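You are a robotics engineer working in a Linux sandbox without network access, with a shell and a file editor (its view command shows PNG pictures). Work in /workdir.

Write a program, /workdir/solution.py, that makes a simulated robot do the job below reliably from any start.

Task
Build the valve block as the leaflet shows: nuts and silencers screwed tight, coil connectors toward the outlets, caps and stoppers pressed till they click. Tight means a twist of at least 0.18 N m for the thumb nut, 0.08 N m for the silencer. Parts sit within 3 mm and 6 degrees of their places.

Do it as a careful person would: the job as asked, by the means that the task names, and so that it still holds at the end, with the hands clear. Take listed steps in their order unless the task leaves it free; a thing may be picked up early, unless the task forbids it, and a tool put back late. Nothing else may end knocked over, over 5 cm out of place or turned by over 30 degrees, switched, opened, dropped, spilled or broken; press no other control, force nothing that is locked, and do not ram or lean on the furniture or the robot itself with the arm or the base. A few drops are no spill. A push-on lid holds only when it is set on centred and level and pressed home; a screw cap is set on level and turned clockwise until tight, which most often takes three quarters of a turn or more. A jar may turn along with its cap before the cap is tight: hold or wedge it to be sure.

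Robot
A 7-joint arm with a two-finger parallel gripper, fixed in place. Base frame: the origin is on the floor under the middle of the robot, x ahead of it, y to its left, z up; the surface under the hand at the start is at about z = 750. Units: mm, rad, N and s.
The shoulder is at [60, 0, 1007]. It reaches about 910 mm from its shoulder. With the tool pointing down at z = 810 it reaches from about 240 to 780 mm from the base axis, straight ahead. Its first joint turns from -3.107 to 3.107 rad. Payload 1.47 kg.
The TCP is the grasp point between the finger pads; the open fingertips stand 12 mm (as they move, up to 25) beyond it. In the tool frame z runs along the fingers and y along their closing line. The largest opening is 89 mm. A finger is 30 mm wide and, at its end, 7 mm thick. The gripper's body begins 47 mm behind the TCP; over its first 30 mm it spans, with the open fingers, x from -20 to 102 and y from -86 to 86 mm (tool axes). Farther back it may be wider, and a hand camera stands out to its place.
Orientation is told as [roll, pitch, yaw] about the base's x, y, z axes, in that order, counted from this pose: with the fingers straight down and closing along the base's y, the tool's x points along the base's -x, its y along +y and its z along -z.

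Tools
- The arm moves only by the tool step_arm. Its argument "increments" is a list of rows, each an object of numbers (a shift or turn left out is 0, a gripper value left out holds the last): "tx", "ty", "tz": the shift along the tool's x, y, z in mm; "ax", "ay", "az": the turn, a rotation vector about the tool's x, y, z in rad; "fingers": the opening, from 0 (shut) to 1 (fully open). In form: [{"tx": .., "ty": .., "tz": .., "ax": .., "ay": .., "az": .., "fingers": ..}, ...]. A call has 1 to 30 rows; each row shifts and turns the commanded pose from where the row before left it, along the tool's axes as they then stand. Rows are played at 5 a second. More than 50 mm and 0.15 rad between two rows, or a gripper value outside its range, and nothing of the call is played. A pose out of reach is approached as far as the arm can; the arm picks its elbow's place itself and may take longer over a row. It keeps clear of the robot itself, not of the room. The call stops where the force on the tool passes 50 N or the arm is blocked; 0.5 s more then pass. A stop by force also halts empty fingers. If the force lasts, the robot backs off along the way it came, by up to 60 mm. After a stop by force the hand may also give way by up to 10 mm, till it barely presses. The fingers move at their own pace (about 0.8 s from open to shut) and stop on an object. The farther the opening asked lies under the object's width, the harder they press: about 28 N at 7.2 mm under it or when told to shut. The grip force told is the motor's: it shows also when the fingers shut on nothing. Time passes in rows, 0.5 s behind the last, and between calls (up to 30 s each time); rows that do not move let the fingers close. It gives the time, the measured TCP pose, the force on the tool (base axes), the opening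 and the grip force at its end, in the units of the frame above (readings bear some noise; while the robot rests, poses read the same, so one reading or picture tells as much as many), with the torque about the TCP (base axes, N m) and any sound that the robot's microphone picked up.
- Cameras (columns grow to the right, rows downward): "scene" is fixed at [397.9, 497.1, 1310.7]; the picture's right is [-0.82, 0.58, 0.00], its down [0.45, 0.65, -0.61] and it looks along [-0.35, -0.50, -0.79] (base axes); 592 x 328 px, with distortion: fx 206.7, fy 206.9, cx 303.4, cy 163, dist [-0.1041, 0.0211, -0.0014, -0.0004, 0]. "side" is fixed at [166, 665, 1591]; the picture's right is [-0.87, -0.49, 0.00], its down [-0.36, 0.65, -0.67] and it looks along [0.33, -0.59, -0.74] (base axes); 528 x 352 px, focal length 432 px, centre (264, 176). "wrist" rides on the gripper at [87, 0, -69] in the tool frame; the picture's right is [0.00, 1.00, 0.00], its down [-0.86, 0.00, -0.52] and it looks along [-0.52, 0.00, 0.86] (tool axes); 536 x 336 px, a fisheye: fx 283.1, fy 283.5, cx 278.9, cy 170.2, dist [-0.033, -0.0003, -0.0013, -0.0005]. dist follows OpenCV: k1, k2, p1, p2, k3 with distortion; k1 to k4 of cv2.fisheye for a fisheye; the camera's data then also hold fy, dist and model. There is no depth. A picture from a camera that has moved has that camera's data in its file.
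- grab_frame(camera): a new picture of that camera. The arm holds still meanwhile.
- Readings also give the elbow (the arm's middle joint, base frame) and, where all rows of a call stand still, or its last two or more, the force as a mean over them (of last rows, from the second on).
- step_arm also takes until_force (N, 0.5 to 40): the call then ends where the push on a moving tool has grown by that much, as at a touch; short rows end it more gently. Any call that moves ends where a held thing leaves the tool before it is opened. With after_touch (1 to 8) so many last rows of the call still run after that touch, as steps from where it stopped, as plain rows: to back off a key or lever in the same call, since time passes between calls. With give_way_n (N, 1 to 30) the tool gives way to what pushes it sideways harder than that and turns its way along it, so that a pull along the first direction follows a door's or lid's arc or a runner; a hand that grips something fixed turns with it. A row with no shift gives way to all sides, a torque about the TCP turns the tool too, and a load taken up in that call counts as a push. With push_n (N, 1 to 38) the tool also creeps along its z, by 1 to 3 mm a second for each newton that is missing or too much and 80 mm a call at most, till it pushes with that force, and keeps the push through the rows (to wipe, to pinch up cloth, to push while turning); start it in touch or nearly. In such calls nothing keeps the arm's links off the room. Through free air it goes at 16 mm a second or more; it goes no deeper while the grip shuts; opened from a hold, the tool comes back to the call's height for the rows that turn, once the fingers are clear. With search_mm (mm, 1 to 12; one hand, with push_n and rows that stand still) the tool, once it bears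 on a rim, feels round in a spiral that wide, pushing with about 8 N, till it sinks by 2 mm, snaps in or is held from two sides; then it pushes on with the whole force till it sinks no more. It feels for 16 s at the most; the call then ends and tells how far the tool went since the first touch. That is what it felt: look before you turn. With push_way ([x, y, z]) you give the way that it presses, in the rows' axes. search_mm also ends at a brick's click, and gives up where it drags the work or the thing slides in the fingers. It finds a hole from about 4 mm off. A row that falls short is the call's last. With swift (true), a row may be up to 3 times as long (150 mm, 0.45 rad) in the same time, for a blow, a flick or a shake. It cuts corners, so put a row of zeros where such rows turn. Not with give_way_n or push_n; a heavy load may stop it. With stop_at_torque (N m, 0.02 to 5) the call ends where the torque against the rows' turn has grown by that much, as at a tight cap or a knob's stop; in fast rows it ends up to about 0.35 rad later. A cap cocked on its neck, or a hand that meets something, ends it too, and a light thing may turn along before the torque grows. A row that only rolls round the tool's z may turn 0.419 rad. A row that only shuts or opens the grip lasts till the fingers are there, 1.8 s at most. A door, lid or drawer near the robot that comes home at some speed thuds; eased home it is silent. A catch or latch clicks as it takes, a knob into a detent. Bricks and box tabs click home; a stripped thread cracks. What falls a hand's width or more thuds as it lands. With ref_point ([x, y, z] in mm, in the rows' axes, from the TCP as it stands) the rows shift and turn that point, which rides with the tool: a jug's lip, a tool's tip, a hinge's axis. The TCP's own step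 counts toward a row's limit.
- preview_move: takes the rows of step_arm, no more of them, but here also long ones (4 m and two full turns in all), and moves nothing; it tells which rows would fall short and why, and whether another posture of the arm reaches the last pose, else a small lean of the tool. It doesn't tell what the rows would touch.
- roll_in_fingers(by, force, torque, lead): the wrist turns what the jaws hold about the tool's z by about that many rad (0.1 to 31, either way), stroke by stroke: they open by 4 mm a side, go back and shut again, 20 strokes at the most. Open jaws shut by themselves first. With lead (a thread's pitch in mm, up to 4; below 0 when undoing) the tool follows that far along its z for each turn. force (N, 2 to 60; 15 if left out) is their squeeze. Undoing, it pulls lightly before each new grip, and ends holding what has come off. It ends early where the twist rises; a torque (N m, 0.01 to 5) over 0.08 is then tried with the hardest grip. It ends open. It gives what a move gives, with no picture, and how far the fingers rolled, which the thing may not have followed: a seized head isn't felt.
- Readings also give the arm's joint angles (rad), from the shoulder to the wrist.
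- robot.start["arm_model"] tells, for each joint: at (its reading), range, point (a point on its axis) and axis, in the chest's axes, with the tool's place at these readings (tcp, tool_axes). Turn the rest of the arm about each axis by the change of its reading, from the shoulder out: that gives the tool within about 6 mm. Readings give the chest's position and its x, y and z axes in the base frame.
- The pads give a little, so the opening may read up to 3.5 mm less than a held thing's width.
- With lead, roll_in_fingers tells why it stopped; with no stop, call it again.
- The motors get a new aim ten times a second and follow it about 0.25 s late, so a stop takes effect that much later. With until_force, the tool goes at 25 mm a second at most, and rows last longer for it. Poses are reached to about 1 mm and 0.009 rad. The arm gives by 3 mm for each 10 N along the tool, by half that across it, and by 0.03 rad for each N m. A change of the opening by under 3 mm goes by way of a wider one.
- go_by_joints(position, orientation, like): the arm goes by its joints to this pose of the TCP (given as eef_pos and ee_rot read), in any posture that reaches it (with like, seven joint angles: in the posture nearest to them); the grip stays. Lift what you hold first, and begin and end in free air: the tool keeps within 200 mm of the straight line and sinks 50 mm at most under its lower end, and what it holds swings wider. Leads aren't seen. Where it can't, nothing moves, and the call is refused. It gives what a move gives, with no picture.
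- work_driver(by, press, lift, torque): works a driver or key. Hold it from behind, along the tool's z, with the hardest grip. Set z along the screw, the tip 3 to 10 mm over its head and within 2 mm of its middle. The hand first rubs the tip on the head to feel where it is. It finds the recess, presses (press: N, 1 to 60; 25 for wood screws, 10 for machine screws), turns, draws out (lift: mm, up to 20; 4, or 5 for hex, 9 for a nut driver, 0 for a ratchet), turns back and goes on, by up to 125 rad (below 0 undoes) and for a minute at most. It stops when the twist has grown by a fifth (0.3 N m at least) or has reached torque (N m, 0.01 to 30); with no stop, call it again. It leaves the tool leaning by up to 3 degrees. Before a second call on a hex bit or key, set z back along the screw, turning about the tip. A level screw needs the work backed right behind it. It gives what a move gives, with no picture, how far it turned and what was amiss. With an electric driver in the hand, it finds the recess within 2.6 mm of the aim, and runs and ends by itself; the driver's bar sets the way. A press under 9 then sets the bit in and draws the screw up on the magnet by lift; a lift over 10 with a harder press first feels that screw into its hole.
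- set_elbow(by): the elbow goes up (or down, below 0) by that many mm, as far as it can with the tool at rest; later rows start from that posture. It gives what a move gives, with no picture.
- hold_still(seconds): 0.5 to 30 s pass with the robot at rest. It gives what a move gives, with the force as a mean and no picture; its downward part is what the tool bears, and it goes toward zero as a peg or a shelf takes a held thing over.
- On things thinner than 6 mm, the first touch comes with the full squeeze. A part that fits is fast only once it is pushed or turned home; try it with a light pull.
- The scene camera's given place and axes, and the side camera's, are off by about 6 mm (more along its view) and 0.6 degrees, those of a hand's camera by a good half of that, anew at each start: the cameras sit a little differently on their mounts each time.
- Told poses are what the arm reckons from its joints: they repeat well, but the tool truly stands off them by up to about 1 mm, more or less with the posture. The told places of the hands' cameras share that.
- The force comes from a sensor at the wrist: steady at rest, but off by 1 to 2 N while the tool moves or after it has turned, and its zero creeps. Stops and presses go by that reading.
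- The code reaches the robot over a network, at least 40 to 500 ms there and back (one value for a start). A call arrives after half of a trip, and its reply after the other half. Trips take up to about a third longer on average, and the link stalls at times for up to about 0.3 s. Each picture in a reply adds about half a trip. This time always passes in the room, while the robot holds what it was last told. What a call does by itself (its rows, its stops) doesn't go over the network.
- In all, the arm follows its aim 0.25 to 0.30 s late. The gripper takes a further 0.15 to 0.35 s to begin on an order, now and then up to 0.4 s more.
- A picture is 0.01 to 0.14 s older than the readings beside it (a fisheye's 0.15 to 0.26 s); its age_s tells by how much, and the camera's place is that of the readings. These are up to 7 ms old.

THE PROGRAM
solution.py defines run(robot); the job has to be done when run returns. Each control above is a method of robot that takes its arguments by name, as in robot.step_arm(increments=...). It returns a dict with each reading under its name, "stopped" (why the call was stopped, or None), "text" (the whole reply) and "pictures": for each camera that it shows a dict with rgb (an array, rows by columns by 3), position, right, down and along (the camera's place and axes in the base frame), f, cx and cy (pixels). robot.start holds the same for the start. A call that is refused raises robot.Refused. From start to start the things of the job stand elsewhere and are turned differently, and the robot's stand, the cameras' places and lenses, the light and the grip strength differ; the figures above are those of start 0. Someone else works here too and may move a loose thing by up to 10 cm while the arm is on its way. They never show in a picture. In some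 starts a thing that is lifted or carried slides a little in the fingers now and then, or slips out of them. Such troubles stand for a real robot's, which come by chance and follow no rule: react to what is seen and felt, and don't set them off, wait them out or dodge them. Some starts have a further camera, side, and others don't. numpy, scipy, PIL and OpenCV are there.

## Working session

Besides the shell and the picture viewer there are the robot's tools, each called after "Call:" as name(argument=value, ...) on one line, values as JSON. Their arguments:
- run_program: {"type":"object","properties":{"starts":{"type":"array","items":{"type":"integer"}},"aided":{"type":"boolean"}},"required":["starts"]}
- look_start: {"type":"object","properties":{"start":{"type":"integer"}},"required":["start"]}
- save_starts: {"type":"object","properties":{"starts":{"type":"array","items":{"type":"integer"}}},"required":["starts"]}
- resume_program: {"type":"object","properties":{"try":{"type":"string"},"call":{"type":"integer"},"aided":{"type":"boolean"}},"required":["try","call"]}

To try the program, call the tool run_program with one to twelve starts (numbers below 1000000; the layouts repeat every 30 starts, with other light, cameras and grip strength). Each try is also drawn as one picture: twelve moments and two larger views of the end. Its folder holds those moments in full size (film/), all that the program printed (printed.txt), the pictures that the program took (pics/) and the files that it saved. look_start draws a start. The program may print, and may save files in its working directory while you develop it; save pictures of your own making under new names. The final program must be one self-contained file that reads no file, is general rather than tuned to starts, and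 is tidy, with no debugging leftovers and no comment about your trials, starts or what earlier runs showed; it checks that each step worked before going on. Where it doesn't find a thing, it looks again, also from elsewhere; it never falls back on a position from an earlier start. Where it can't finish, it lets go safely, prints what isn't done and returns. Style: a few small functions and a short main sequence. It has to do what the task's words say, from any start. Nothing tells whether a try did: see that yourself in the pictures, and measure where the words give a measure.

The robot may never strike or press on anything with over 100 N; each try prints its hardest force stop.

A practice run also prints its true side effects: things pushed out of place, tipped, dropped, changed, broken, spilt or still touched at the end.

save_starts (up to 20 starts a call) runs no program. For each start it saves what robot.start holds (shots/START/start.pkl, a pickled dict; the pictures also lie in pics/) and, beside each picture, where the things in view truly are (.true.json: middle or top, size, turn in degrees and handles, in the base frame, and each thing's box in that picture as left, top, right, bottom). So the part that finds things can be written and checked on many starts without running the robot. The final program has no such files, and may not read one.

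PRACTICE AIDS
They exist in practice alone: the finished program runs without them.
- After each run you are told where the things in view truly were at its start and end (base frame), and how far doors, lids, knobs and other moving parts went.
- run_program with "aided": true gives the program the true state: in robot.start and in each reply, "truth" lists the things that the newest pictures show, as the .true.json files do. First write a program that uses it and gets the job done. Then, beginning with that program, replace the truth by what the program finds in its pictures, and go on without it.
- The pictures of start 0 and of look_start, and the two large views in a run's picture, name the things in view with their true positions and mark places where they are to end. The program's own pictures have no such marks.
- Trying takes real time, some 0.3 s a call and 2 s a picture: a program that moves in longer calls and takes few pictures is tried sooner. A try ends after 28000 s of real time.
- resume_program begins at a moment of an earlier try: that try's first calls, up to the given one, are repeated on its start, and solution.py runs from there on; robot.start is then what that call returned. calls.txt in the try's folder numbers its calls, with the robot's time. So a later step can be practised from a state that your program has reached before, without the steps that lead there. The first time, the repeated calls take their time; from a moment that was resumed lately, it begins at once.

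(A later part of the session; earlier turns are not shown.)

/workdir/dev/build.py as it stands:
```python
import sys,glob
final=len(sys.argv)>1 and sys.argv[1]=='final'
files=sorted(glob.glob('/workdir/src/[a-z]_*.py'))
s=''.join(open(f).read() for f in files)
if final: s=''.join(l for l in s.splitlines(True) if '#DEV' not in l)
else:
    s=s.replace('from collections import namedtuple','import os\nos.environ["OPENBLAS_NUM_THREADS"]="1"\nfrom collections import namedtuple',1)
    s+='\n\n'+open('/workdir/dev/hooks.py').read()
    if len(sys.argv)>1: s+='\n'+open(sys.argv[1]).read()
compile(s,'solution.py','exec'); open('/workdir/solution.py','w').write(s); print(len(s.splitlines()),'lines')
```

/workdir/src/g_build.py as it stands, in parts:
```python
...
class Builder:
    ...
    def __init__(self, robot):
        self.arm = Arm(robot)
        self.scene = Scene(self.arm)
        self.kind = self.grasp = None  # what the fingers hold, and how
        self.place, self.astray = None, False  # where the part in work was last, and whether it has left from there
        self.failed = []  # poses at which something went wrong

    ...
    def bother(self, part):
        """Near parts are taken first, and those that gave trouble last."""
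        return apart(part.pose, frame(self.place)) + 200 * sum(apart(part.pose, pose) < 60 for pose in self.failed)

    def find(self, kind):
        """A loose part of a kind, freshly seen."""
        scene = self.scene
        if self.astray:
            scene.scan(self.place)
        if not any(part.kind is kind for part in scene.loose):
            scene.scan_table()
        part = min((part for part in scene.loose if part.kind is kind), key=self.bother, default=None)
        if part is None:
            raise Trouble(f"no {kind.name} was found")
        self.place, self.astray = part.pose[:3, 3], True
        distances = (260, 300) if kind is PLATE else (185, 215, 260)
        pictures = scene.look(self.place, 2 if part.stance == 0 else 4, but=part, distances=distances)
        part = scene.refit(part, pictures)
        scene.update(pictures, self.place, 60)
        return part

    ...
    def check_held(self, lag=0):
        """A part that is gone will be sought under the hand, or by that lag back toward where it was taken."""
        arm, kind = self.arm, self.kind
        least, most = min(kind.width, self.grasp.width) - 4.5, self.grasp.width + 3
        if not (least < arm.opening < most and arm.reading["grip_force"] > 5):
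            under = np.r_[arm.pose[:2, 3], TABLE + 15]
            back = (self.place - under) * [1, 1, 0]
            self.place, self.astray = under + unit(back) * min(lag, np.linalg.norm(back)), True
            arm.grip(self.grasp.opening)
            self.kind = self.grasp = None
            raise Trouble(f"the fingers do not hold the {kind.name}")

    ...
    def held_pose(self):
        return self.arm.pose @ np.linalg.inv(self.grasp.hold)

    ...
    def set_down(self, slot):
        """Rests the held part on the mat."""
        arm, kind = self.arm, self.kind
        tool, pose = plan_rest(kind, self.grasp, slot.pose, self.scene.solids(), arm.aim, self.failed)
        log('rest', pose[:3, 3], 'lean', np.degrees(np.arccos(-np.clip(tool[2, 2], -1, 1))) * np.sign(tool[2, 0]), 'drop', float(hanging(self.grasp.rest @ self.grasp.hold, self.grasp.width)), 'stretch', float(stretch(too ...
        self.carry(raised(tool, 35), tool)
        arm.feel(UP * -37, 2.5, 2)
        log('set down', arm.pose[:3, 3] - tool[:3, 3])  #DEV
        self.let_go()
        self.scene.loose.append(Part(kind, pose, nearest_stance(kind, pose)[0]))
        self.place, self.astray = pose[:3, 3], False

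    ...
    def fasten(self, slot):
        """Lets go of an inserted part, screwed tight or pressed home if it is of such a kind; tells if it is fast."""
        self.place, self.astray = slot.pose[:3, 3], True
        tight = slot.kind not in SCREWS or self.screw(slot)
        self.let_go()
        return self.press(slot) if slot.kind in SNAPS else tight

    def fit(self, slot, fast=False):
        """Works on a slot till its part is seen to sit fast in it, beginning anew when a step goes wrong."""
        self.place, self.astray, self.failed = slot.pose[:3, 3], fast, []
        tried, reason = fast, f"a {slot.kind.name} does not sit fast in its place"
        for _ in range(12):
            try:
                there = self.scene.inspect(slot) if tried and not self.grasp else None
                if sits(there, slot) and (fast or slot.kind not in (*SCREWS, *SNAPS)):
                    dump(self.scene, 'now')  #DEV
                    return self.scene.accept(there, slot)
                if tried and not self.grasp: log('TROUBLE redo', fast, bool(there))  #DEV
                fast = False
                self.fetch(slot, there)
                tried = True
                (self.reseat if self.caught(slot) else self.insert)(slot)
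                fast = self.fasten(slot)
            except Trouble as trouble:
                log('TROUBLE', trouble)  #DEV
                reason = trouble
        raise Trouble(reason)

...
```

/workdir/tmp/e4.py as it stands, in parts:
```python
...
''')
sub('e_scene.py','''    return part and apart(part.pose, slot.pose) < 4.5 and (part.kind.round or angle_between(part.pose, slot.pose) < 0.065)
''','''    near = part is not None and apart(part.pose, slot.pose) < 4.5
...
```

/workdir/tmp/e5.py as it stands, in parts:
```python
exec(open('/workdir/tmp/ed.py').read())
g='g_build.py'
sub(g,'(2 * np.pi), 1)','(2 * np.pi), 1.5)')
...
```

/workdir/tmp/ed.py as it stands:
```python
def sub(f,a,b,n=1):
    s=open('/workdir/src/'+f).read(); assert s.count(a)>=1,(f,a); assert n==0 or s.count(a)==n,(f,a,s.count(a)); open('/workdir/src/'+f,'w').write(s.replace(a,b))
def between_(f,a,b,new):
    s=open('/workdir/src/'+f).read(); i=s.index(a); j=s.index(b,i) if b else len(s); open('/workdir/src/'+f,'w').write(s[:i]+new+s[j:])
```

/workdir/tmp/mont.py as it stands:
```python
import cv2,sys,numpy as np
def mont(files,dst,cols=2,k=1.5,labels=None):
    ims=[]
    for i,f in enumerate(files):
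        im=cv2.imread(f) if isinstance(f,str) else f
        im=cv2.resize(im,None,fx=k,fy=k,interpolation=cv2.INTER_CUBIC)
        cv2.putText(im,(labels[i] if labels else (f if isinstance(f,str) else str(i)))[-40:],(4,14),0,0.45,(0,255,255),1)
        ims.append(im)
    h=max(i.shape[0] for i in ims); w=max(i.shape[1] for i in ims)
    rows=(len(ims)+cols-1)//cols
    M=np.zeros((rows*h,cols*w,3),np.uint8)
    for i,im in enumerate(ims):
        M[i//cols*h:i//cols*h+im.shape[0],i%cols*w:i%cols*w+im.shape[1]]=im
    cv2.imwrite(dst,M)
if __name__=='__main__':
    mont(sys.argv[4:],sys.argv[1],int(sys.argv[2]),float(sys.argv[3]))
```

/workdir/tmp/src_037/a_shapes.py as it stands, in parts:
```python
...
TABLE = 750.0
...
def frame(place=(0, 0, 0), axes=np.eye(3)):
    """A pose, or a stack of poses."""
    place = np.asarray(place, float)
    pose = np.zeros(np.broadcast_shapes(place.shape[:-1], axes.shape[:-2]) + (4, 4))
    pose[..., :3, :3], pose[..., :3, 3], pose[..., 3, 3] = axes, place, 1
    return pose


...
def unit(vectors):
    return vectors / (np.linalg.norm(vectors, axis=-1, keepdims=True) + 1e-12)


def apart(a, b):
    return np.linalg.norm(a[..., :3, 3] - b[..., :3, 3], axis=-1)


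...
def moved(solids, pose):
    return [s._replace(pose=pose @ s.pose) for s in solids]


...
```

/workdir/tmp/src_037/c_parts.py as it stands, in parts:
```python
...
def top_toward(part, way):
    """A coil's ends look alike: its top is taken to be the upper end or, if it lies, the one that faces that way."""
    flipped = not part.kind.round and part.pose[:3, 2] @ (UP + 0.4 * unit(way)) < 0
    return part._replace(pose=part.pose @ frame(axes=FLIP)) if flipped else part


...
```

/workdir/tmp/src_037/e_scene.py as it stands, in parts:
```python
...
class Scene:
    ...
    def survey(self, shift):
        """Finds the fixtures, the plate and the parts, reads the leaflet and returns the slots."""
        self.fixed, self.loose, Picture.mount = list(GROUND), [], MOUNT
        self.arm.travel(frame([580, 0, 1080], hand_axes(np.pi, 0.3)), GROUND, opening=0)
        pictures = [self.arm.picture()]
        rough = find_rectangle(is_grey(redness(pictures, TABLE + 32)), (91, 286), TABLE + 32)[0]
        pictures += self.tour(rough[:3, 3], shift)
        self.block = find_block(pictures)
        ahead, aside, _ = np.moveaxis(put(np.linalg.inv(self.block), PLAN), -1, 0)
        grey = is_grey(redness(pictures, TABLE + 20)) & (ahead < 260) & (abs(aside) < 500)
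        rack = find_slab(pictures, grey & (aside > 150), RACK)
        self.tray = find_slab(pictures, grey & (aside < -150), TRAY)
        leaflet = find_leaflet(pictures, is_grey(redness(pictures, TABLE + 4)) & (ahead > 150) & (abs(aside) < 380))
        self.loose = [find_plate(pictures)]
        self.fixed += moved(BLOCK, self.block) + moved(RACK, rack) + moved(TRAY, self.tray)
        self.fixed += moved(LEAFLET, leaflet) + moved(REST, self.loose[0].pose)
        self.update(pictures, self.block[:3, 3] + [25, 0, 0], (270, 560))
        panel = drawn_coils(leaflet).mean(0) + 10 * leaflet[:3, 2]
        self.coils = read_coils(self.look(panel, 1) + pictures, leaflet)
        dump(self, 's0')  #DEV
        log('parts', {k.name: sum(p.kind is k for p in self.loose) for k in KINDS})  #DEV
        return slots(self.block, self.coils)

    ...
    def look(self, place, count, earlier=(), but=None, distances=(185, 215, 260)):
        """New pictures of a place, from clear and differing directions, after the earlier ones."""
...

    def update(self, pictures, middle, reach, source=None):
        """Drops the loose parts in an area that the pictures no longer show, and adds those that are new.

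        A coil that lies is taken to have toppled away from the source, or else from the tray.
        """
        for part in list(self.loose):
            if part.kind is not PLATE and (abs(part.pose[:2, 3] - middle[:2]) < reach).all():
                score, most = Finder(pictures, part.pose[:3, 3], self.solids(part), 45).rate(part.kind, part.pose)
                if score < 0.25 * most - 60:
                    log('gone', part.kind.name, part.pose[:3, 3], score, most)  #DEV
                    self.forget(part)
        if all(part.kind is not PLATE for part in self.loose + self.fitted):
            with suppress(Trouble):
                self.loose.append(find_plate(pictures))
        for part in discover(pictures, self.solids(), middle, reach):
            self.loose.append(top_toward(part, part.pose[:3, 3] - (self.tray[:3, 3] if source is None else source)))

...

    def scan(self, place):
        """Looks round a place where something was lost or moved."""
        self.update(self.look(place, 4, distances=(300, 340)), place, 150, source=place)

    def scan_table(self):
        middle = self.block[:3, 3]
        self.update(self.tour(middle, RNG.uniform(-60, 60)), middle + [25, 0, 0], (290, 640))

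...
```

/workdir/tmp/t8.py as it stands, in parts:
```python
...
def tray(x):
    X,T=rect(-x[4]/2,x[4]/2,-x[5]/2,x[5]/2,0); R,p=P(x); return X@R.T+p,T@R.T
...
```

View /workdir/runs/037_start228/film.png

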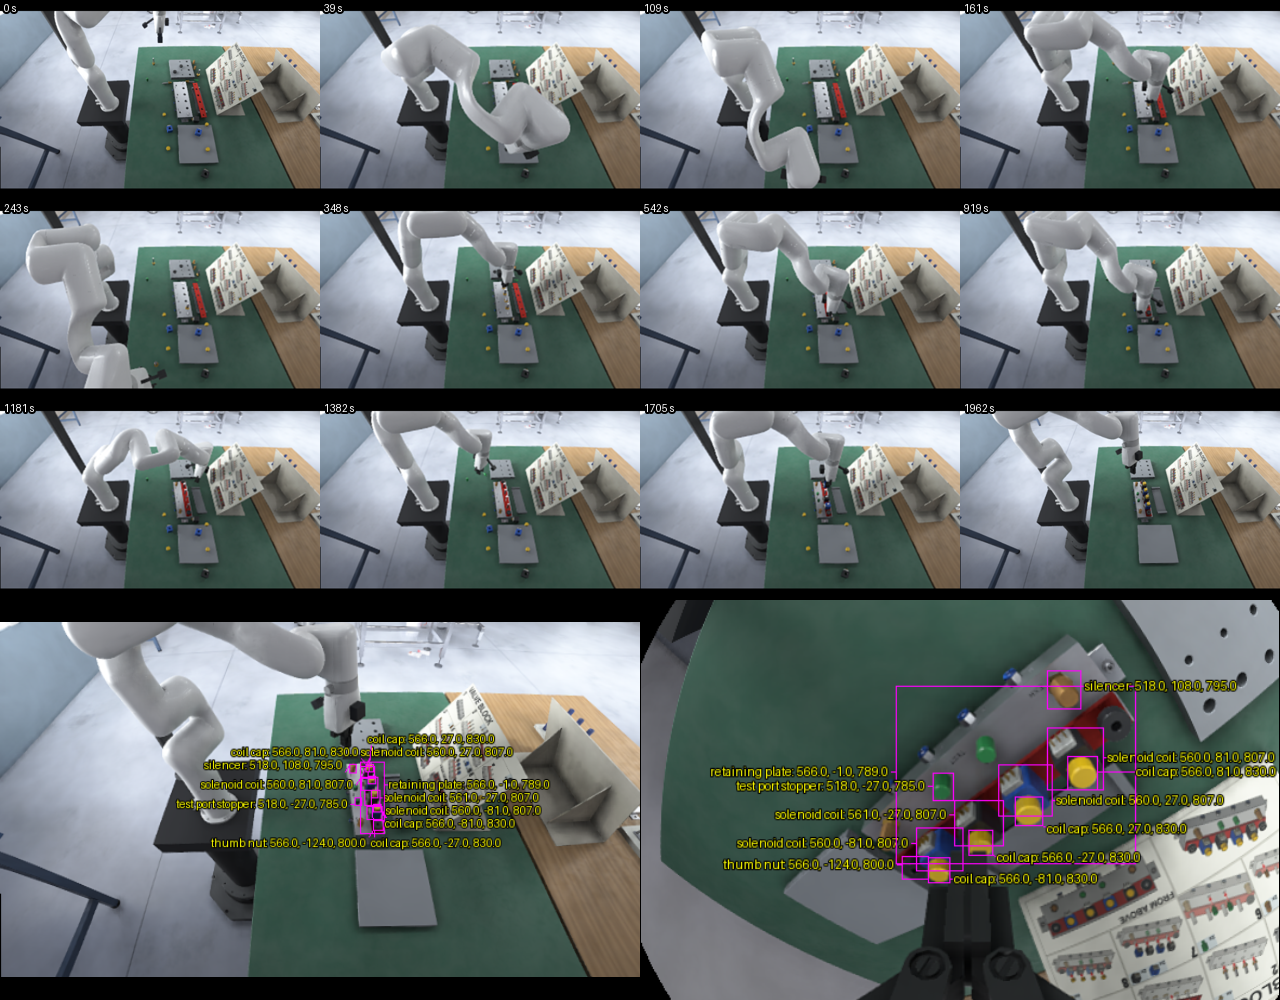

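```bash
cd /workdir; python3 - <<'E'
exec(open('/workdir/tmp/ed.py').read())
sub('e_scene.py','''    def update(self, pictures, middle, reach, source=None):
        """Drops the loose parts in an area that the pictures no longer show, and adds those that are new.

        A coil that lies is taken to have toppled away from the source, or else from the tray.
        """
''','''    def update(self, pictures, middle, reach, source):
        """Drops the loose parts in an area that the pictures no longer show, and adds those that are new.

        A coil that lies is taken to have kept its top's direction from the source pose, or toppled away from there.
        """
''')
sub('e_scene.py','''top_toward(part, part.pose[:3, 3] - (self.tray[:3, 3] if source is None else source)))''','''top_toward(part, source[:3, 2] + 0.5 * unit((part.pose - source)[:3, 3])))''')
between_('e_scene.py','    def scan(self','    def scan_table','''    def scan(self, pose):
        """Looks round a pose from which something was lost or moved."""
        self.update(self.look(pose[:3, 3], 4, distances=(300, 340)), pose[:3, 3], 150, pose)

''')
sub('e_scene.py','[25, 0, 0], (270, 560))','[25, 0, 0], (270, 560), self.tray)')
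sub('e_scene.py','[25, 0, 0], (290, 640))','[25, 0, 0], (290, 640), self.tray)')
sub('g_build.py','self.place, self.astray = None, False  # where the part in work was last, and whether it has left from there','self.last, self.astray = None, False  # the last known pose of the part in work, and whether it has left it')
sub('g_build.py','apart(part.pose, frame(self.place))','apart(part.pose, self.last)')
sub('g_build.py','scene.scan(self.place)','scene.scan(self.last)')
sub('g_build.py','''        self.place, self.astray = part.pose[:3, 3], True
''','''        self.last, self.astray = part.pose, True
''')
sub('g_build.py','scene.look(self.place, 2 if','scene.look(part.pose[:3, 3], 2 if')
sub('g_build.py','''        scene.update(pictures, self.place, 60)
''','''        scene.update(pictures, self.last[:3, 3], 60, scene.tray)
''')
sub('g_build.py','''            under = np.r_[arm.pose[:2, 3], TABLE + 15]
            back = (self.place - under) * [1, 1, 0]
            self.place, self.astray = under + unit(back) * min(lag, np.linalg.norm(back)), True
''','''            back = (self.last - arm.pose)[:2, 3]
            under = arm.pose[:2, 3] + unit(back) * min(lag, np.linalg.norm(back))
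            self.last, self.astray = frame([*under, TABLE + 15], self.held_pose()[:3, :3]), True
''')
sub('g_build.py','self.place, self.astray = pose[:3, 3], False','self.last, self.astray = pose, False')
sub('g_build.py','self.place, self.astray = slot.pose[:3, 3], True','self.last, self.astray = slot.pose, True')
sub('g_build.py','self.place, self.astray, self.failed = slot.pose[:3, 3], fast, []','self.last, self.astray, self.failed = slot.pose, fast, []')
E
grep -n "self.place\|\.update(\|\.scan(" src/*.py; cat src/c_parts.py | sed -n 33,291p
```

```text
src/c_parts.py:156:        self.place, self.glimpses = place, [Glimpse(p, place, reach, solids) for p in useful[:5]]
src/c_parts.py:186:        places = self.place - (axes @ RNG.choice(middles, count)[..., None])[..., 0] + RNG.normal(size=(count, 3)) * 4
src/c_parts.py:187:        resting = self.ground.under(self.place) + np.array([kind.stances[i][1] for i in stances])
src/e_scene.py:69:        self.update(pictures, self.block[:3, 3] + [25, 0, 0], (270, 560), self.tray)
src/e_scene.py:129:        self.update(self.look(pose[:3, 3], 4, distances=(300, 340)), pose[:3, 3], 150, pose)
src/e_scene.py:133:        self.update(self.tour(middle, RNG.uniform(-60, 60)), middle + [25, 0, 0], (290, 640), self.tray)
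src/g_build.py:30:            scene.scan(self.last)
src/g_build.py:40:        scene.update(pictures, self.last[:3, 3], 60, scene.tray)
Model = namedtuple("Model", "points normals paints tangents ways shown")


@cache
def model(kind, step):
    """Surface points then edge points of a part, and which of them show from each way of looking."""
    faces, normals = gathered(skin, kind.solids, step)
    paints = np.concatenate([np.full(len(skin(s, step)[0]), s.paint) for s in kind.solids])
    edges, tangents = gathered(outline, kind.solids, step)
    rise = spread(np.pi / 2, 0.06) if kind.round else np.arcsin(spread(1, 0.005))
    about = np.arange(len(rise)) * (0 if kind.round else 2.39996)
    ways = np.stack([np.cos(rise) * np.cos(about), np.cos(rise) * np.sin(about), np.sin(rise)], 1)
    starts = np.concatenate([faces + 0.05 * unit(normals), edges * (1 + 0.3 / np.abs(edges).max(1, keepdims=True))])
    shown = cast(kind.solids, starts + 0.05 * ways[:, None], ways[:, None])[0] > 1000
    shown[:, :len(faces)] |= ((ways @ unit(normals).T < 0.15) & shown[:, :len(faces)].any(0)) & (not kind.round)
    keep = shown.any(0)
    face = keep[:len(faces)]
    return Model(np.float32(np.concatenate([faces, edges])[keep].T), np.float32(normals[face].T), paints[face],
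                 np.float32(tangents[keep[len(faces):]].T), ways.T, np.float32(shown[:, keep]))


class Glimpse:
    """A square cut from a picture around a place, to judge poses of a part there."""

    def __init__(self, picture, place, reach, solids):
        camera = picture.camera
        way = place - camera[:3, 3]
        camera = frame(camera[:3, 3], turn(swing(camera[:3, 2], unit(way))) @ camera[:3, :3])
        self.inverse, self.focal = np.linalg.inv(camera), float(np.clip(1.3 * np.linalg.norm(way), 250, 330))
        self.scale = self.focal / np.linalg.norm(way)
        self.half = int(reach * self.scale)
        span = np.arange(-self.half, self.half + 1) / self.focal
        rays = grid(span, span, [1])[:, :, 0].swapaxes(0, 1)
        colours, depth, known = picture.look(put(camera, rays), solids)
        self.depth = np.float32(depth / np.linalg.norm(rays, axis=-1))
        self.evidence, self.edges, self.maps = evidence(blur(colours, 0.6), known), self.edge_map(colours), {}
        self.brightness = tones(colours)[..., 2]

    @staticmethod
    def edge_map(colours):
        """Edge strength, near 1 on any clear edge, times the cosine and sine of twice its direction."""
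        dx, dy = (cv2.Sobel(blur(colours, 0.7), -1, k, 1 - k) / 8 for k in (1, 0))
        double = np.stack([(dx * dx - dy * dy).sum(-1), (2 * dx * dy).sum(-1)], -1)
        strength = np.linalg.norm(double, axis=-1)
        return double / (cv2.dilate(strength, np.ones((3, 3))) + 25)[..., None]

    def hollowness(self, pose):
        """Above 0 if the lower end of a cap in that pose shows a dark middle, below 0 if it shows none."""
        local = self.inverse @ pose
        q = put(local, ring(1, 1) * [[[3]], [[8]]] - 7 * UP)
        x, y = (q[..., i] * self.focal / q[..., 2] + self.half for i in (0, 1))
        middle, rim = pick(self.brightness, x, y)
        shown = max(unit(local[:3, 3]) @ local[:3, 2] - 0.2, 0) * np.mean(pick(self.depth, x, y) > q[..., 2] - 3)
        return shown * (np.percentile(rim, 70) - np.percentile(middle, 30) - 0.2)

    def judge(self, kind, step, poses):
        """For each pose: the evidence for it, and the most that it could have had."""
        m = model(kind, step)
        if (kind, step) not in self.maps:
            sigma, paints = 0.25 * step * self.scale, np.unique(m.paints)
            self.maps[kind, step] = (np.vstack([blur(self.evidence(p), sigma) for p in paints]),
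                                     np.float32(np.searchsorted(paints, m.paints) * len(self.depth)),
                                     blur(self.edges, sigma))
        atlas, offsets, edges = self.maps[kind, step]
        local = np.float32(self.inverse @ poses)
        axes, place = local[:, :3, :3], local[:, :3, 3:]
        if kind.round:
            side = unit(np.cross(place[..., 0], axes[..., 2]))
            axes = np.stack([np.cross(side, axes[..., 2]), side, axes[..., 2]], -1)
        eye, count = -unit((axes * place).sum(1)), len(offsets)
        q = axes @ m.points + place
        x, y = (q[:, i] * (self.focal / q[:, 2]) + self.half for i in (0, 1))
        shown = m.shown[(eye @ m.ways).argmax(1)] * np.clip(pick(self.depth, x, y) - q[:, 2] + 3, 0, 1)
        area = np.maximum(eye @ m.normals, 0) * shown[:, :count]
        tx, ty = (axes[:, i] @ m.tangents for i in (0, 1))
        length = np.sqrt(tx * tx + ty * ty) + np.float32(1e-6)
        edge = pick(edges, x[:, count:], y[:, count:])
        edge = (edge[..., 0] * (ty * ty - tx * tx) - edge[..., 1] * 2 * tx * ty) / length
        score = (area * pick(atlas, x[:, :count], y[:, :count] + offsets)).sum(1)
        score += EDGE_WORTH * (shown[:, count:] * (edge - 0.1 * length)).sum(1)
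        return np.stack([score, area.sum(1) + 0.4 * EDGE_WORTH * (shown[:, count:] * length).sum(1)])


EDGE_WORTH = 5.0
COARSE, FINE = 5.0, 2.5


def nudged(poses, steps, size):
    """Poses shifted by steps[..., :3] and turned about their middles by steps[..., 3:] / size."""
    turns = turn(steps[..., 3:].reshape(-1, 3) / size).reshape(steps.shape[:-1] + (3, 3))
    return frame(poses[..., :3, 3] + steps[..., :3], turns @ poses[..., :3, :3])


def climb(judge, poses, size, strides, free=np.ones(6), tries=24):
    """Improves each pose by random search with shrinking strides; the best comes first."""
    for stride in strides:
        steps = RNG.normal(size=(len(poses), tries // 2, 6)) * stride * free
        steps = np.concatenate([steps, -steps], 1)
        scores = judge(nudged(poses[:, None], steps, size).reshape(-1, 4, 4)).reshape(-1, tries)
        best = np.take_along_axis(steps, np.argsort(-scores)[:, :tries // 4, None], 1)
        poses = nudged(poses, np.average(best, 1, np.arange(tries // 4, 0, -1)), size)
    scores = judge(poses)
    return poses[np.argsort(-scores)], scores.max()


def distinct(kind, poses, scores, count):
    """The best poses that differ from each other."""
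    marks, chosen = put(poses, [[0, 0, 15], [0, 0, -15]] if kind.round else [[-15, 0, 0], [15, 0, 0]]), []
    marks = marks.reshape(-1, 6)
    if not kind.round:
        marks = np.c_[marks, 10 * abs(poses[:, :3, 2])]
    while len(chosen) < count and scores.max() > -np.inf:
        chosen.append(scores.argmax())
        scores = np.where(np.linalg.norm(marks - marks[chosen[-1]], axis=1) < 9, -np.inf, scores)
    return poses[chosen]


class Finder:
    """Fits parts to the pictures that show a place."""

    def __init__(self, pictures, place, solids, reach=62, solid_ground=True):
        useful = [p for p in pictures if p.covers(p.project(place), 8)]
        useful.sort(key=lambda p: np.linalg.norm(p.camera[:3, 3] - place) + 400 * hidden(p, place, solids))
        self.place, self.glimpses = place, [Glimpse(p, place, reach, solids) for p in useful[:5]]
        self.ground = Relief(solids if solid_ground else [], place, 80, 1.5)

    def judge(self, kind, step):
        def scores(poses):
            points = put(poses, model(kind, COARSE).points.T[::4])
            sunk = np.clip(self.ground.under(points, -3) - points[..., 2] - 1.5, 0, 3).mean(1)
            seen = sum(g.judge(kind, step, poses)[0] for g in self.glimpses) / max(len(self.glimpses), 1)
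            return seen - 30 * kind.size * sunk
        return scores

    def rate(self, kind, pose):
        """The evidence for a pose, and the most that it could have had."""
        return sum((g.judge(kind, FINE, pose[None])[:, 0] for g in self.glimpses), np.zeros(2))

    def quality(self, kind, pose):
        score, most = self.rate(kind, pose)
        return score / (most + 200)

    def nut_likeness(self, pose):
        """The evidence for a nut when each picture may shift it by itself; this tells which side is up."""
        return sum(climb(lambda poses: g.judge(NUT, FINE, poses)[0], pose[None], NUT.size, np.geomspace(1.5, 0.2, 8),
                         np.array([1, 1, 0, 0, 0, 0]), 16)[1] for g in self.glimpses)

    def guess(self, kind, count=1600):
        """The likeliest rough poses, out of random ones at rest and askew, and the best one's score."""
        middles = [s.pose[:3, 3] for s in kind.solids if s.paint in (kind.paint, BRASS) and s.round == kind.round]
        stances = RNG.choice(3, count, p=(0.4, 0.4, 0.2))
        axes = turn(np.outer(RNG.uniform(-np.pi, np.pi, count), UP)) @ turn([kind.stances[i][0] for i in stances])
        axes[count // 2:] = Rotation.random(count - count // 2, RNG).as_matrix()
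        places = self.place - (axes @ RNG.choice(middles, count)[..., None])[..., 0] + RNG.normal(size=(count, 3)) * 4
        resting = self.ground.under(self.place) + np.array([kind.stances[i][1] for i in stances])
        places[:count // 2, 2] = resting[:count // 2]
        poses, judge = frame(places, axes), self.judge(kind, COARSE)
        return climb(judge, distinct(kind, poses, judge(poses), 8), 0.7 * kind.size, (4, 3, 2.5, 2, 1.5, 1), tries=16)

    def settle(self, kind, poses):
        """The part, from rough poses; it is taken to rest flat unless the pictures say otherwise."""
        size, coarse, fine = 0.7 * kind.size, self.judge(kind, COARSE), self.judge(kind, FINE)
        poses = np.concatenate([poses, poses[0] @ frame(axes=QUARTERS)])
        poses, _ = climb(fine, distinct(kind, poses, coarse(poses), 3), size, (1.5, 1.2, 1, 0.8), tries=16)
        poses, askew = climb(fine, poses[:1], size, np.geomspace(1, 0.25, 7))
        if kind is CAP:
            poses = max(poses, poses @ frame(axes=FLIP), key=lambda p: sum(g.hollowness(p[0]) for g in self.glimpses))
        stance, flat = nearest_stance(kind, poses[0])
        floor = self.ground.under(flat[:3, 3])
        resting = abs(floor + kind.stances[stance][1] - flat[2, 3]) < (7 if kind is NUT else 4)
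        flat[2, 3] = floor + kind.stances[stance][1] if resting else flat[2, 3]
        if kind is NUT and stance != 1:
            stance, flat = nearest_stance(kind, max(flat, flat @ frame(axes=FLIP), key=self.nut_likeness))
        flat, score = climb(fine, flat[None], size, np.geomspace(1, 0.2, 6), np.array([1, 1, not resting, 0, 0, 1]), 16)
        points = put(poses[0], kind.points)
        propped = not resting or (self.ground.under(points, 3) > np.maximum(points[:, 2] - 1.5, floor + 1)).any()
        if score < askew - (0.06 if propped else 0.25) * abs(askew):
            flat, stance, score = poses, None, askew
        return Part(kind, flat[0], stance, score, self.quality(kind, flat[0]))

    def seated(self, kind, pose):
        """The upright pose at or a little above the given one that suits the pictures best, and its quality."""
        poses, _ = climb(self.judge(kind, FINE), raised(pose, np.array([0.0, 4, 8])), 0.7 * kind.size,
                         np.geomspace(1.5, 0.2, 8), np.array([1, 1, 1, 0, 0, 1]), 16)
        return poses[0], self.quality(kind, poses[0])


def hidden(picture, place, solids):
    """The share of a small ball around the place that the picture cannot show."""
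    points = (place + 9 * np.r_[np.eye(3), -np.eye(3)[:2]])[None]
    return 1 - picture.sees(points, picture.look(points, solids)[1], 5).mean()


def nearest_stance(kind, pose):
    """The way of resting on a table that is nearest to a pose, and the pose turned into it."""
    up, options = pose[2, :3], []
    for index, (tilt, _, _) in enumerate(kind.stances):
        rest_up = turn(tilt)[2]
        if kind.round:
            options.append((index, np.r_[unit(up[:2]) * np.hypot(*rest_up[:2]), rest_up[2]]))
        else:
            options += [(index, rest_up), (index, rest_up @ FLIP)]
    index, rest_up = max(options, key=lambda option: option[1] @ up)
    axes = pose[:3, :3] @ turn(swing(rest_up, up))
    return index, frame(pose[:3, 3], axes if kind.round or axes[2, 2] > -0.5 else axes @ FLIP)


def top_toward(part, way):
    """A coil's ends look alike: its top is taken to be the upper end or, if it lies, the one that faces that way."""
    flipped = not part.kind.round and part.pose[:3, 2] @ (UP + 0.4 * unit(way)) < 0
    return part._replace(pose=part.pose @ frame(axes=FLIP)) if flipped else part


def seeds(pictures, solids, middle, reach):
    """Paints and places where the pictures agree on some part that is not yet known, likeliest first."""
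    relief = Relief(solids, middle, np.add(reach, 10), CELL)
    cells = grid(*[c + spread(r, CELL) for c, r in zip(middle[:2], np.broadcast_to(reach, 2))], [0])[:, :, 0]
    floor = np.minimum(relief.under(cells), TABLE + 45)
    paints, found = sorted({kind.paint for kind in KINDS}), []
    for lift in (10, 22):
        points, votes, voters = cells + (floor + lift)[..., None] * UP, dict.fromkeys(paints, 0), 0.7
        for picture in pictures:
            colours, depth, known = picture.look(points, solids)
            sees, tell = picture.sees(points, depth) & (known != ANY), evidence(colours, known)
            voters = voters + sees
            votes = {paint: votes[paint] + sees * tell(paint) for paint in paints}
        for paint in paints:
            share = blur(np.float32(votes[paint] / voters), 1.5 if paint in (BLUE, BLACK) else 0.7)
            peaks = (share > 0.12) & (share == cv2.dilate(share, np.ones((7, 7))))
            found += [(vote, paint, place) for vote, place in zip(share[peaks], points[peaks])]
    return [seed[1:] for seed in sorted(found, key=lambda seed: -seed[0])]


RIVALS = [(CARTRIDGE, SILENCER, CAP), (NUT, BLACK_COIL), (STOPPER,), (BLUE_COIL,)]


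def solids_of(parts):
    return [s for part in parts for s in moved(part.kind.solids, part.pose)]


def discover(pictures, solids, middle, reach):
    """The parts in an area that are not among the known solids."""
    parts, tried = [], []
    for paint, place in seeds(pictures, solids, middle, reach):
        kinds = next(group for group in RIVALS if paint in [kind.paint for kind in group])
        if any(np.linalg.norm(put(p.pose, p.kind.points) - place, axis=1).min() < 9 for p in parts if p.kind in kinds):
            continue
        if any(group is kinds and np.linalg.norm(place - other) < 11 for group, other in tried):
            continue
        tried.append((kinds, place))
        finder = Finder(pictures, place, solids + solids_of(parts))
        guesses = [(kind, *finder.guess(kind)) for kind in kinds]
        best = max(score for _, _, score in guesses)
        fits = [finder.settle(kind, poses) for kind, poses, score in guesses if score > max(0.75 * best, 25)]
        part = max(fits, key=lambda p: p.score, default=None)
        log('seed', paint, place, [(k.name, int(s)) for k, _, s in guesses], [(p.kind.name, int(p.score), round(p.quality, 2)) for p in fits])  #DEV
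        if part and part.quality > 0.22:
            parts.append(part)
    return parts
```

```bash
cd /workdir; cat src/b_see.py
```

```text
# ---------------------------------------------------------------- pictures

def pick(image, x, y, outside=0):
    """The image's values at those columns and rows."""
    x, y = np.atleast_2d(np.float32(x), np.float32(y))
    return cv2.remap(image, x, y, cv2.INTER_LINEAR, borderValue=outside)


def blur(image, sigma):
    return cv2.GaussianBlur(image, (0, 0), sigma)


MOUNT = frame([86.8, 0, -70], turn([-0.4255, -0.4263, 1.529]))  # the wrist camera in the tool frame, roughly


class Picture:
    """A wrist picture. The camera's exact mount and its tone of grey are measured anew at each survey."""
    mount, grey = MOUNT, np.zeros(3)

    def __init__(self, shot, tool, opening):
        self.rgb, self.tool, self.opening = shot["rgb"], tool, opening
        self.focal, self.middle = np.array([shot["f"], shot["fy"]]), np.array([shot["cx"], shot["cy"]])
        self.lens = np.r_[shot["dist"][3::-1], 1]

    @property
    def camera(self):
        return self.tool @ Picture.mount

    def project(self, points):
        camera = self.camera
        q = (points - camera[:3, 3]) @ camera[:3, :3]
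        side = np.hypot(q[..., 0], q[..., 1]) + 1e-9
        angle = np.minimum(np.arctan2(side, q[..., 2]), 1.5)
        return q[..., :2] * (angle * np.polyval(self.lens, angle ** 2) / side)[..., None] * self.focal + self.middle

    def covers(self, pixels, margin=3):
        size = np.array(self.rgb.shape[1::-1])
        inside = ((pixels > margin) & (pixels < size - 1 - margin)).all(-1)
        return inside & (np.linalg.norm(pixels - self.middle, axis=-1) < 272 - margin)

    def look(self, points, solids):
        """Colours along the rays to those points, and the depth and paint of what is known there."""
        eye, pixels = self.camera[:3, 3], self.project(points)
        fingers = moved(hand_solids(self.opening)[:9], self.tool)
        depth, paint = cast(solids + fingers, eye, unit(points - eye))
        depth[~self.covers(pixels)] = 0
        colours = pick(np.float32(self.rgb), pixels[..., 0], pixels[..., 1])
        return colours, depth, paint

    def sees(self, points, depth, slack=2):
        return depth > np.linalg.norm(points - self.camera[:3, 3], axis=-1) - slack


def tones(colours):
    """Log red over green, log blue over green, and log brightness."""
    red, green, blue = np.moveaxis(np.log(colours + 4), -1, 0)
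    return np.stack([red - green, blue - green, (red + green + blue) / 3], -1)


# Each paint, relative to the fixtures' grey: a line of hues from ... to, its width, a range of brightness.
PAINTS = {
    MAT: ((-0.37, -0.20), (-0.24, -0.15), 0.01, (-1.3, 0.2)),
    GREY: ((0.0, 0.0), (0.0, 0.01), 0.01, (-0.35, 0.6)),
    RED: ((0.8, -0.14), (1.4, -0.14), 0.05, (-2.5, 0.3)),
    BLUE: ((-0.8, 0.66), (-0.35, 0.52), 0.05, (-2.0, 0.3)),
    BLACK: ((0.0, 0.0), (-0.08, -0.04), 0.01, (-4.0, -0.55)),
    YELLOW: ((0.18, -0.9), (0.24, -1.6), 0.02, (-1.2, 0.3)),
    GREEN: ((-0.6, -0.43), (-1.05, -0.65), 0.02, (-1.5, 0.2)),
    TAN: ((0.25, -0.42), (0.32, -0.58), 0.02, (-1.3, 0.2)),
    BRASS: ((0.19, -0.58), (0.14, -0.85), 0.05, (-1.8, 0.4)),
    STEEL: ((0.0, 0.0), (-0.16, -0.12), 0.04, (-4.0, 1.0)),
    HOLE: ((0.0, 0.0), (0.0, 0.01), 9.0, (-5.0, -1.45)),
    WHITE: ((0.0, -0.03), (0.0, -0.09), 0.01, (-0.5, 0.7)),
    ANY: ((0.0, 0.0), (0.0, 0.01), 9.0, (-9.0, 9.0)),
}


def unlike(tone, paint):
    """How far tones are from a paint."""
    start, end, width, (dark, bright) = PAINTS[paint]
    line, hue = np.float32(end) - np.float32(start), tone[..., :2] - np.float32(start)
    hue = hue - np.clip(hue @ line / (line @ line), 0, 1)[..., None] * line
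    off_hue = np.maximum(np.hypot(hue[..., 0], hue[..., 1]) - width, 0)
    return np.hypot(off_hue, 0.4 * (tone[..., 2] - np.clip(tone[..., 2], dark, bright)))


def evidence(colours, known):
    """A function that tells, from -1 to 1, where a paint explains the colours better than the known paints."""
    tone = tones(colours) - np.float32(Picture.grey)
    rival = np.full(known.shape, 0.35, np.float32)
    for paint in np.unique(known):
        near = cv2.dilate(np.uint8(known == paint), np.ones((3, 3))) > 0
        rival[near] = np.minimum(rival[near], unlike(tone[near], paint))

    @cache
    def for_paint(paint):
        miss = unlike(tone, paint)
        return (rival - miss) / (rival + miss + 0.1)
    return for_paint


# ---------------------------------------------------------------- finding the fixtures

CELL = 4
PLAN = grid(np.arange(280, 960, CELL), np.arange(-800, 800, CELL), [0])[:, :, 0]


def redness(pictures, z):
    """The table seen from above: how much redder than the mat each cell at that height is."""
    points, layers = PLAN + UP * z, []
    for picture in pictures:
        colours, depth, _ = picture.look(points, [])
        layers.append(np.where(picture.sees(points, depth), tones(colours)[..., 0], np.nan))
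    layers = np.sort(layers, 0)
    median = np.take_along_axis(layers, np.isfinite(layers).sum(0, keepdims=True) // 2, 0)[0]
    return median - np.nanpercentile(median[(PLAN[..., 0] < 800) & (abs(PLAN[..., 1]) < 450)], 25)


def find_rectangle(mask, size, z, yaws=np.arange(-0.48, 0.5, 0.04)):
    """The pose at which a rectangle stands out best in a plan mask, and by how much."""
    cells = int(np.hypot(*size) / 2 + 20) // CELL
    span, matches = CELL * np.arange(-cells, cells + 1), []
    for yaw in yaws:
        beyond = (abs(grid(span, span) @ turn([0, 0, yaw])[:2, :2]) - np.array(size) / 2).max(-1)
        inner, rim = beyond < 0, abs(beyond - 10) < 10
        contrast = cv2.filter2D(np.float32(mask), -1, np.float32(inner / inner.sum() - rim / rim.sum()))
        x, y, _ = PLAN.reshape(-1, 3)[contrast.argmax()]
        matches.append((level(x, y, z, yaw), contrast.max()))
    return max(matches, key=lambda match: match[1])


def find_edges(picture, points, tangents, reach):
    """The strongest edge across each model edge: its pixel, its normal and a weight."""
    pixels = picture.project(points)
    along = unit(picture.project(points + 0.1 * unit(tangents)) - pixels)
    normal, steps = along[:, ::-1] * [1, -1], np.arange(-reach - 1, reach + 1.1, 0.5)
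    image, across = blur(np.float32(picture.rgb), 0.7), pixels[:, None] + normal[:, None] * steps[:, None]
    profile = sum(pick(image, *np.moveaxis(across + k * along[:, None], -1, 0)) for k in (-1, 0, 1)) / 3
    slope, steps = np.linalg.norm(profile[:, 2:] - profile[:, :-2], axis=2), steps[1:-1]
    peak = (slope * np.exp(-0.5 * (steps / reach) ** 2))[:, 1:-1].argmax(1) + 1
    a, b, c = (slope[np.arange(len(peak)), peak + k] for k in (-1, 0, 1))
    offset = steps[peak] + 0.5 * np.clip(0.5 * (a - c) / np.minimum(a - 2 * b + c, -1e-6), -1, 1)
    return pixels + normal * offset[:, None], normal, np.minimum(b / 15, 1) * (b > 4)


FLAT, LEVEL, ANY_POSE = [0, 1, 5], [0, 1, 2, 5], [0, 1, 2, 3, 4, 5]


def fit_edges(pictures, solids, pose, free, reaches=(12, 8, 5, 3, 2), calibrate=False):
    """Moves a pose till the edges of its face z = 0 meet those in the pictures; tells the share that do.

    free picks out of three shifts and three turns. calibrate fits the camera's mount too.
    """
    points, tangents = gathered(outline, [s for s in solids if s.half[2] < 0.5], 5)
    mount, values = Picture.mount, np.zeros(len(free) + 6 * calibrate)

    def shifted(values):
        step = np.zeros(6)
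        step[free] = values[:len(free)]
        if calibrate:
            Picture.mount = mount @ frame(values[-6:-3], turn(values[-3:] / 200))
        return pose @ frame(step[:3], turn(step[3:] / 200))

    def misses(values, found):
        placed = put(shifted(values), points)
        return np.concatenate([((p.project(placed[seen]) - pixels) * normal).sum(1) * weight
                               for p, seen, pixels, normal, weight in found] + [0.03 * values])

    for reach in reaches:
        now = shifted(values)
        placed, along = put(now, points), tangents @ now[:3, :3].T
        shown = [(p, p.sees(placed, p.look(placed[None], [])[1][0])) for p in pictures]
        found = [(p, seen, *find_edges(p, placed[seen], along[seen], reach)) for p, seen in shown if seen.any()]
        values = least_squares(misses, values, args=(found,), loss="cauchy", f_scale=reach / 4, ftol=1e-4).x
    weights = np.concatenate([f[-1] for f in found] + [0 * values])
    return shifted(values), np.mean(abs(misses(values, found)) < weights)


def is_grey(red):
    return (red > 0.17) & (red < 0.8)


def find_block(pictures):
    """The block's pose; the camera's mount and its tone of grey are measured on it."""
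    pose, _ = find_rectangle(is_grey(redness(pictures, TABLE + 30)), (91, 286), TABLE + 32)
    pose, _ = fit_edges(pictures, BLOCK, pose, FLAT, (12, 8, 5))
    pose, met = fit_edges(pictures, BLOCK, pose, FLAT, (8, 5, 3, 2), calibrate=True)
    log('block', pose[:3, 3], yaw_of(pose), met)  #DEV
    if met < 0.7:
        raise Trouble("the block was not found")
    top = put(pose, grid(spread(35, 10), spread(130, 10), [0])[:, :, 0])
    looks = [picture.look(top, moved(BLOCK, pose)) for picture in pictures]
    Picture.grey = np.median(np.concatenate([tones(c)[(paint == GREY) & (d > 0)] for c, d, paint in looks]), 0)
    return pose


def find_slab(pictures, mask, solids):
    """The pose of the rack or the tray."""
    pose, _ = find_rectangle(mask, 2 * solids[0].half[:2] + 10, TABLE + 2 * solids[0].half[2] + 0.3)
    pose, met = fit_edges(pictures, solids[:2], pose, FLAT, (16, 12, 8, 5, 3, 2))
    log('slab', pose[:3, 3], round(yaw_of(pose), 3), round(met, 2))  #DEV
    if met < 0.55:
        raise Trouble("the rack or the tray was not found")
    return pose


def find_leaflet(pictures, mask):
    """The pose of the middle of the leaflet's lower edge; x runs up its slope."""
    pose, _ = find_rectangle(mask, (80, 421), TABLE + 4)
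    pose, met = fit_edges(pictures, LEAFLET, pose @ frame([-40, 0, 0], turn([0, -1.07, 0])), ANY_POSE)
    log('leaflet', pose[:3, 3], Rotation.from_matrix(pose[:3, :3]).as_euler('xyz'), round(met, 2))  #DEV
    if met < 0.6:
        raise Trouble("the leaflet was not found")
    return pose


def find_plate(pictures):
    """The plate, wherever it lies."""
    finds = [find_rectangle(redness(pictures, z) > 0.8, (34, 280), z, spread(np.pi / 2, 0.06))
             for z in TABLE + np.array([8, 22, 45, 85])]
    pose, met = fit_edges(pictures, PLATE.solids, max(finds, key=lambda find: find[1])[0], ANY_POSE)
    flat = pose[2, 2] > np.cos(0.05)
    if flat:
        pose, met = fit_edges(pictures, PLATE.solids, level(*pose[:3, 3], yaw_of(pose)), LEVEL, (3, 2))
    log('plate', pose[:3, 3], Rotation.from_matrix(pose[:3, :3]).as_euler('xyz'), round(met, 2))  #DEV
    if met < 0.6:
        raise Trouble("the plate was not found")
    return Part(PLATE, pose, 0 if flat else None, met, met)


def drawn_coils(leaflet):
    """Where the leaflet's view from above shows the coil of each bore."""
    return put(leaflet, [[61.2, 0.57 * y - 101.5, 0] for _, y in BORES])


def read_coils(pictures, leaflet):
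    """The kind of coil that the leaflet shows on each bore."""
    patch = grid(spread(9, 1), spread(9, 1), [0])[:, :, 0] @ leaflet[:3, :3].T
    points, readings = drawn_coils(leaflet)[:, None, None] + patch, []
    for picture in pictures:
        colours, depth, _ = picture.look(points.reshape(-1, len(patch), 3), [])
        hue = (tones(colours) - Picture.grey)[..., 1].reshape(len(BORES), -1)
        shown = picture.sees(points, depth.reshape(points.shape[:-1])).all((1, 2)) & (hue.min(1) < -0.5)
        readings.append(np.where(shown, np.percentile(hue, 85, axis=1), np.nan))
    blue = np.ma.median(np.ma.masked_invalid(readings), 0).filled(np.nan)
    log('coil reading', blue)  #DEV
    low, high = np.sort(blue)[1:3]
    if np.isnan(blue).any() or high - low < 0.15:
        raise Trouble("the leaflet could not be read")
    return [BLUE_COIL if b > low else BLACK_COIL for b in blue]
```

```bash
cd /workdir; python3 dev/build.py; cat dev/lib.py; sed -n 676,688p runs/037_start130/log.txt | cut -c1-170
```

```text
1701 lines
import glob,pickle,time,sys,os,json
os.environ['OMP_NUM_THREADS']='1'; os.environ['OPENBLAS_NUM_THREADS']='1'
sys.path+=['/workdir/tmp']
for f in sorted(glob.glob('/workdir/src/[a-y]_*.py')): exec(compile(open(f).read(),f,'exec'))
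from mont import mont
np.set_printoptions(precision=2,suppress=True,linewidth=170)
MOUNT0=Picture.mount.copy()
def load(run):
    Picture.mount=MOUNT0.copy()
    L=pickle.load(open(run+'/log.pkl','rb')); V=[]
    for r in L:
        T=frame(r['read']['eef_pos'],Rotation.from_euler('xyz',r['read']['ee_rot']).as_matrix()@np.diag([-1.,1,-1]))
        v=Picture(r['pictures']['wrist'],T,r['read']['grip_width']); v.truth=r.get('truth',[]); V.append(v)
    return V
def draw(v,solids,k=2,col=(0,255,255),im=None,step=3):
    if im is None: im=cv2.resize((255*(v.rgb[...,::-1]/255.)**0.75).astype(np.uint8),None,fx=k,fy=k,interpolation=cv2.INTER_CUBIC)
    X,_=gathered(outline,solids,step); X=X[:30000]; d=cast(solids,v.camera[:3,3],unit(X-v.camera[:3,3]))[0]; X=X[v.sees(X,d,1)]
    for p in ((v.project(X)+.5)*k-.5).round().astype(int):
        if 0<=p[0]<im.shape[1] and 0<=p[1]<im.shape[0]: im[p[1],p[0]]=col
    return im
VERB=False
def log(*a):
    if VERB: print(*a)
NAME={'valve cartridge':'cartridge','solenoid coil':'coil','coil cap':'cap','test port stopper':'stopper','thumb nut':'thumb nut','silencer':'silencer'}
def compare(parts,truth):
    out=[]
    for t in truth:
        if t['name'] not in NAME: continue
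        c=np.array(t['centre']); P=[p for p in parts if NAME[t['name']] in p.kind.name]
        cen=lambda p: p.pose[:3,3]-(6*p.pose[:3,0] if not p.kind.round else 0)
        p=min(P,key=lambda p:np.linalg.norm(cen(p)-c),default=None)
        if p is None or np.linalg.norm(cen(p)-c)>15: out.append((t,None,None,None)); continue
        tilt=np.degrees(np.arccos(np.clip(p.pose[2,2],-1,1))); dt=tilt-t['tilt']
        if not p.kind.round: dt=min(dt,180-tilt-t['tilt'],key=abs)
        dy=np.degrees(wrap(yaw_of(p.pose)-np.radians(t['yaw']+90))) if not p.kind.round and t['tilt']<2 else 0
        out.append((t,p,cen(p)-c,(dt,dy)))
    return out
def scene_of(f):
    d=pickle.load(open(f,'rb')); K={k.name:k for k in KINDS+[PLATE]}
    loose=[Part(K[p[0]],*p[1:]) for p in d['loose']]
    return [Solid(*s) for s in d['fixed']],d['block'],d.get('plate'),loose
def desc(t): return f"{np.degrees(np.arccos(min(1,-t[2,2]))):.0f}{'up' if t[2,0]>0.01 else 'dn'} r{np.degrees(np.arcsin(t[2,1])):.0f}"
def pics(run):
    f=open(run+'/pics.pkl','rb'); V=[]
    while True:
        try: r=pickle.load(f)
        except EOFError: break
        T=frame(r['read']['eef_pos'],Rotation.from_euler('xyz',r['read']['ee_rot']).as_matrix()@DOWN)
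        v=Picture(r['pictures']['wrist'],T,r['read']['grip_width']); v.truth=r['truth'] or []; v.clock=r['read']['clock']; V.append(v); Picture.mount,Picture.grey=r['mount'],r['grey']
    return V
def crop(v,place,solids=(),mm=55,out=300):
    p=v.project(np.array(place,float)); k=283/np.linalg.norm(v.camera[:3,3]-place); s=out/(2*mm*k)
    M=np.array([[s,0,out/2-s*p[0]],[0,s,out/2-s*p[1]]]); im=cv2.warpAffine((255*(v.rgb[...,::-1]/255.)**0.75).astype(np.uint8),M,(out,out),flags=cv2.INTER_CUBIC)
    if len(solids):
        X,_=gathered(outline,solids,2); d=cast(solids,v.camera[:3,3],unit(X-v.camera[:3,3]))[0]; X=X[v.sees(X,d,1)]
        for q in (v.project(X)@M[:,:2].T+M[:,2]).round().astype(int):
            if 0<=q[0]<out and 0<=q[1]<out: im[q[1],q[0]]=(255,0,255)
    return im
def trace(*a): pass
   . [521.4, -30.5, 905.1] [-0.004, -0.147, 2.472] F [0.2, -0.6, 0.4] Tz -0.01 w 39.0 0.0 J [ 0.   0.1 -0.1  2.   0.1  1.1  0.5]  
   . picture 149
[1510] SITS? blue coil [ 0.37 -0.01 -1.06] turn 0.178 q 0.54 TRUE noid coil [561.0, 27.0, 807.0] y-90.0 t0
   . [644.1, -236.3, 864.8] [0.0, 0.401, 1.977] F [-1.3, -0.1, -0.2] Tz 0.09 w 39.0 0.1 J [ 0.   0.5 -0.4  1.8 -0.2  0.6  1. ]  
   . picture 150
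   . [595.1, -312.4, 878.9] [0.0, -0.15, 1.979] F [-0.2, -0.5, 0.2] Tz -0.01 w 39.0 0.0 J [-0.4  0.7 -0.2  1.3  0.2  1.3  0.5]  
   . picture 151
[1517] refit black coil [ 661.67 -283.07  781.  ] moved [-0.29 -0.6   0.  ] st 0 q 0.571 TRUE noid coil [668.0, -282.0, 781.0] y101.0 t0
[1517] grasp black coil cost 8.406 w 30.0 42.0 direct True lean -0.0 stretch 590.697 wind 0.954
   . [660.8, -283.7, 833.8] [0.002, 0.0, 1.747] F [-0.7, -0.1, -0.1] Tz 0.0 w 42.2 0.0 J [-0.3  0.8 -0.2  1.2  0.2  1.1  0.9]  
   . picture 152
[1521] stayed 1221.026 1901.546 TRUE noid coil [668.0, -282.0, 781.0] y101.0 t0
   . [662.0, -283.9, 813.4] [-0.005, 0.003, 1.749] F [0.0, -0.6, 0.9] Tz -0.01 w 42.2 0.2 J [-0.3  0.8 -0.2  1.3  0.2  1.1  0.9] stopped in row 8: the force on the tool c
```

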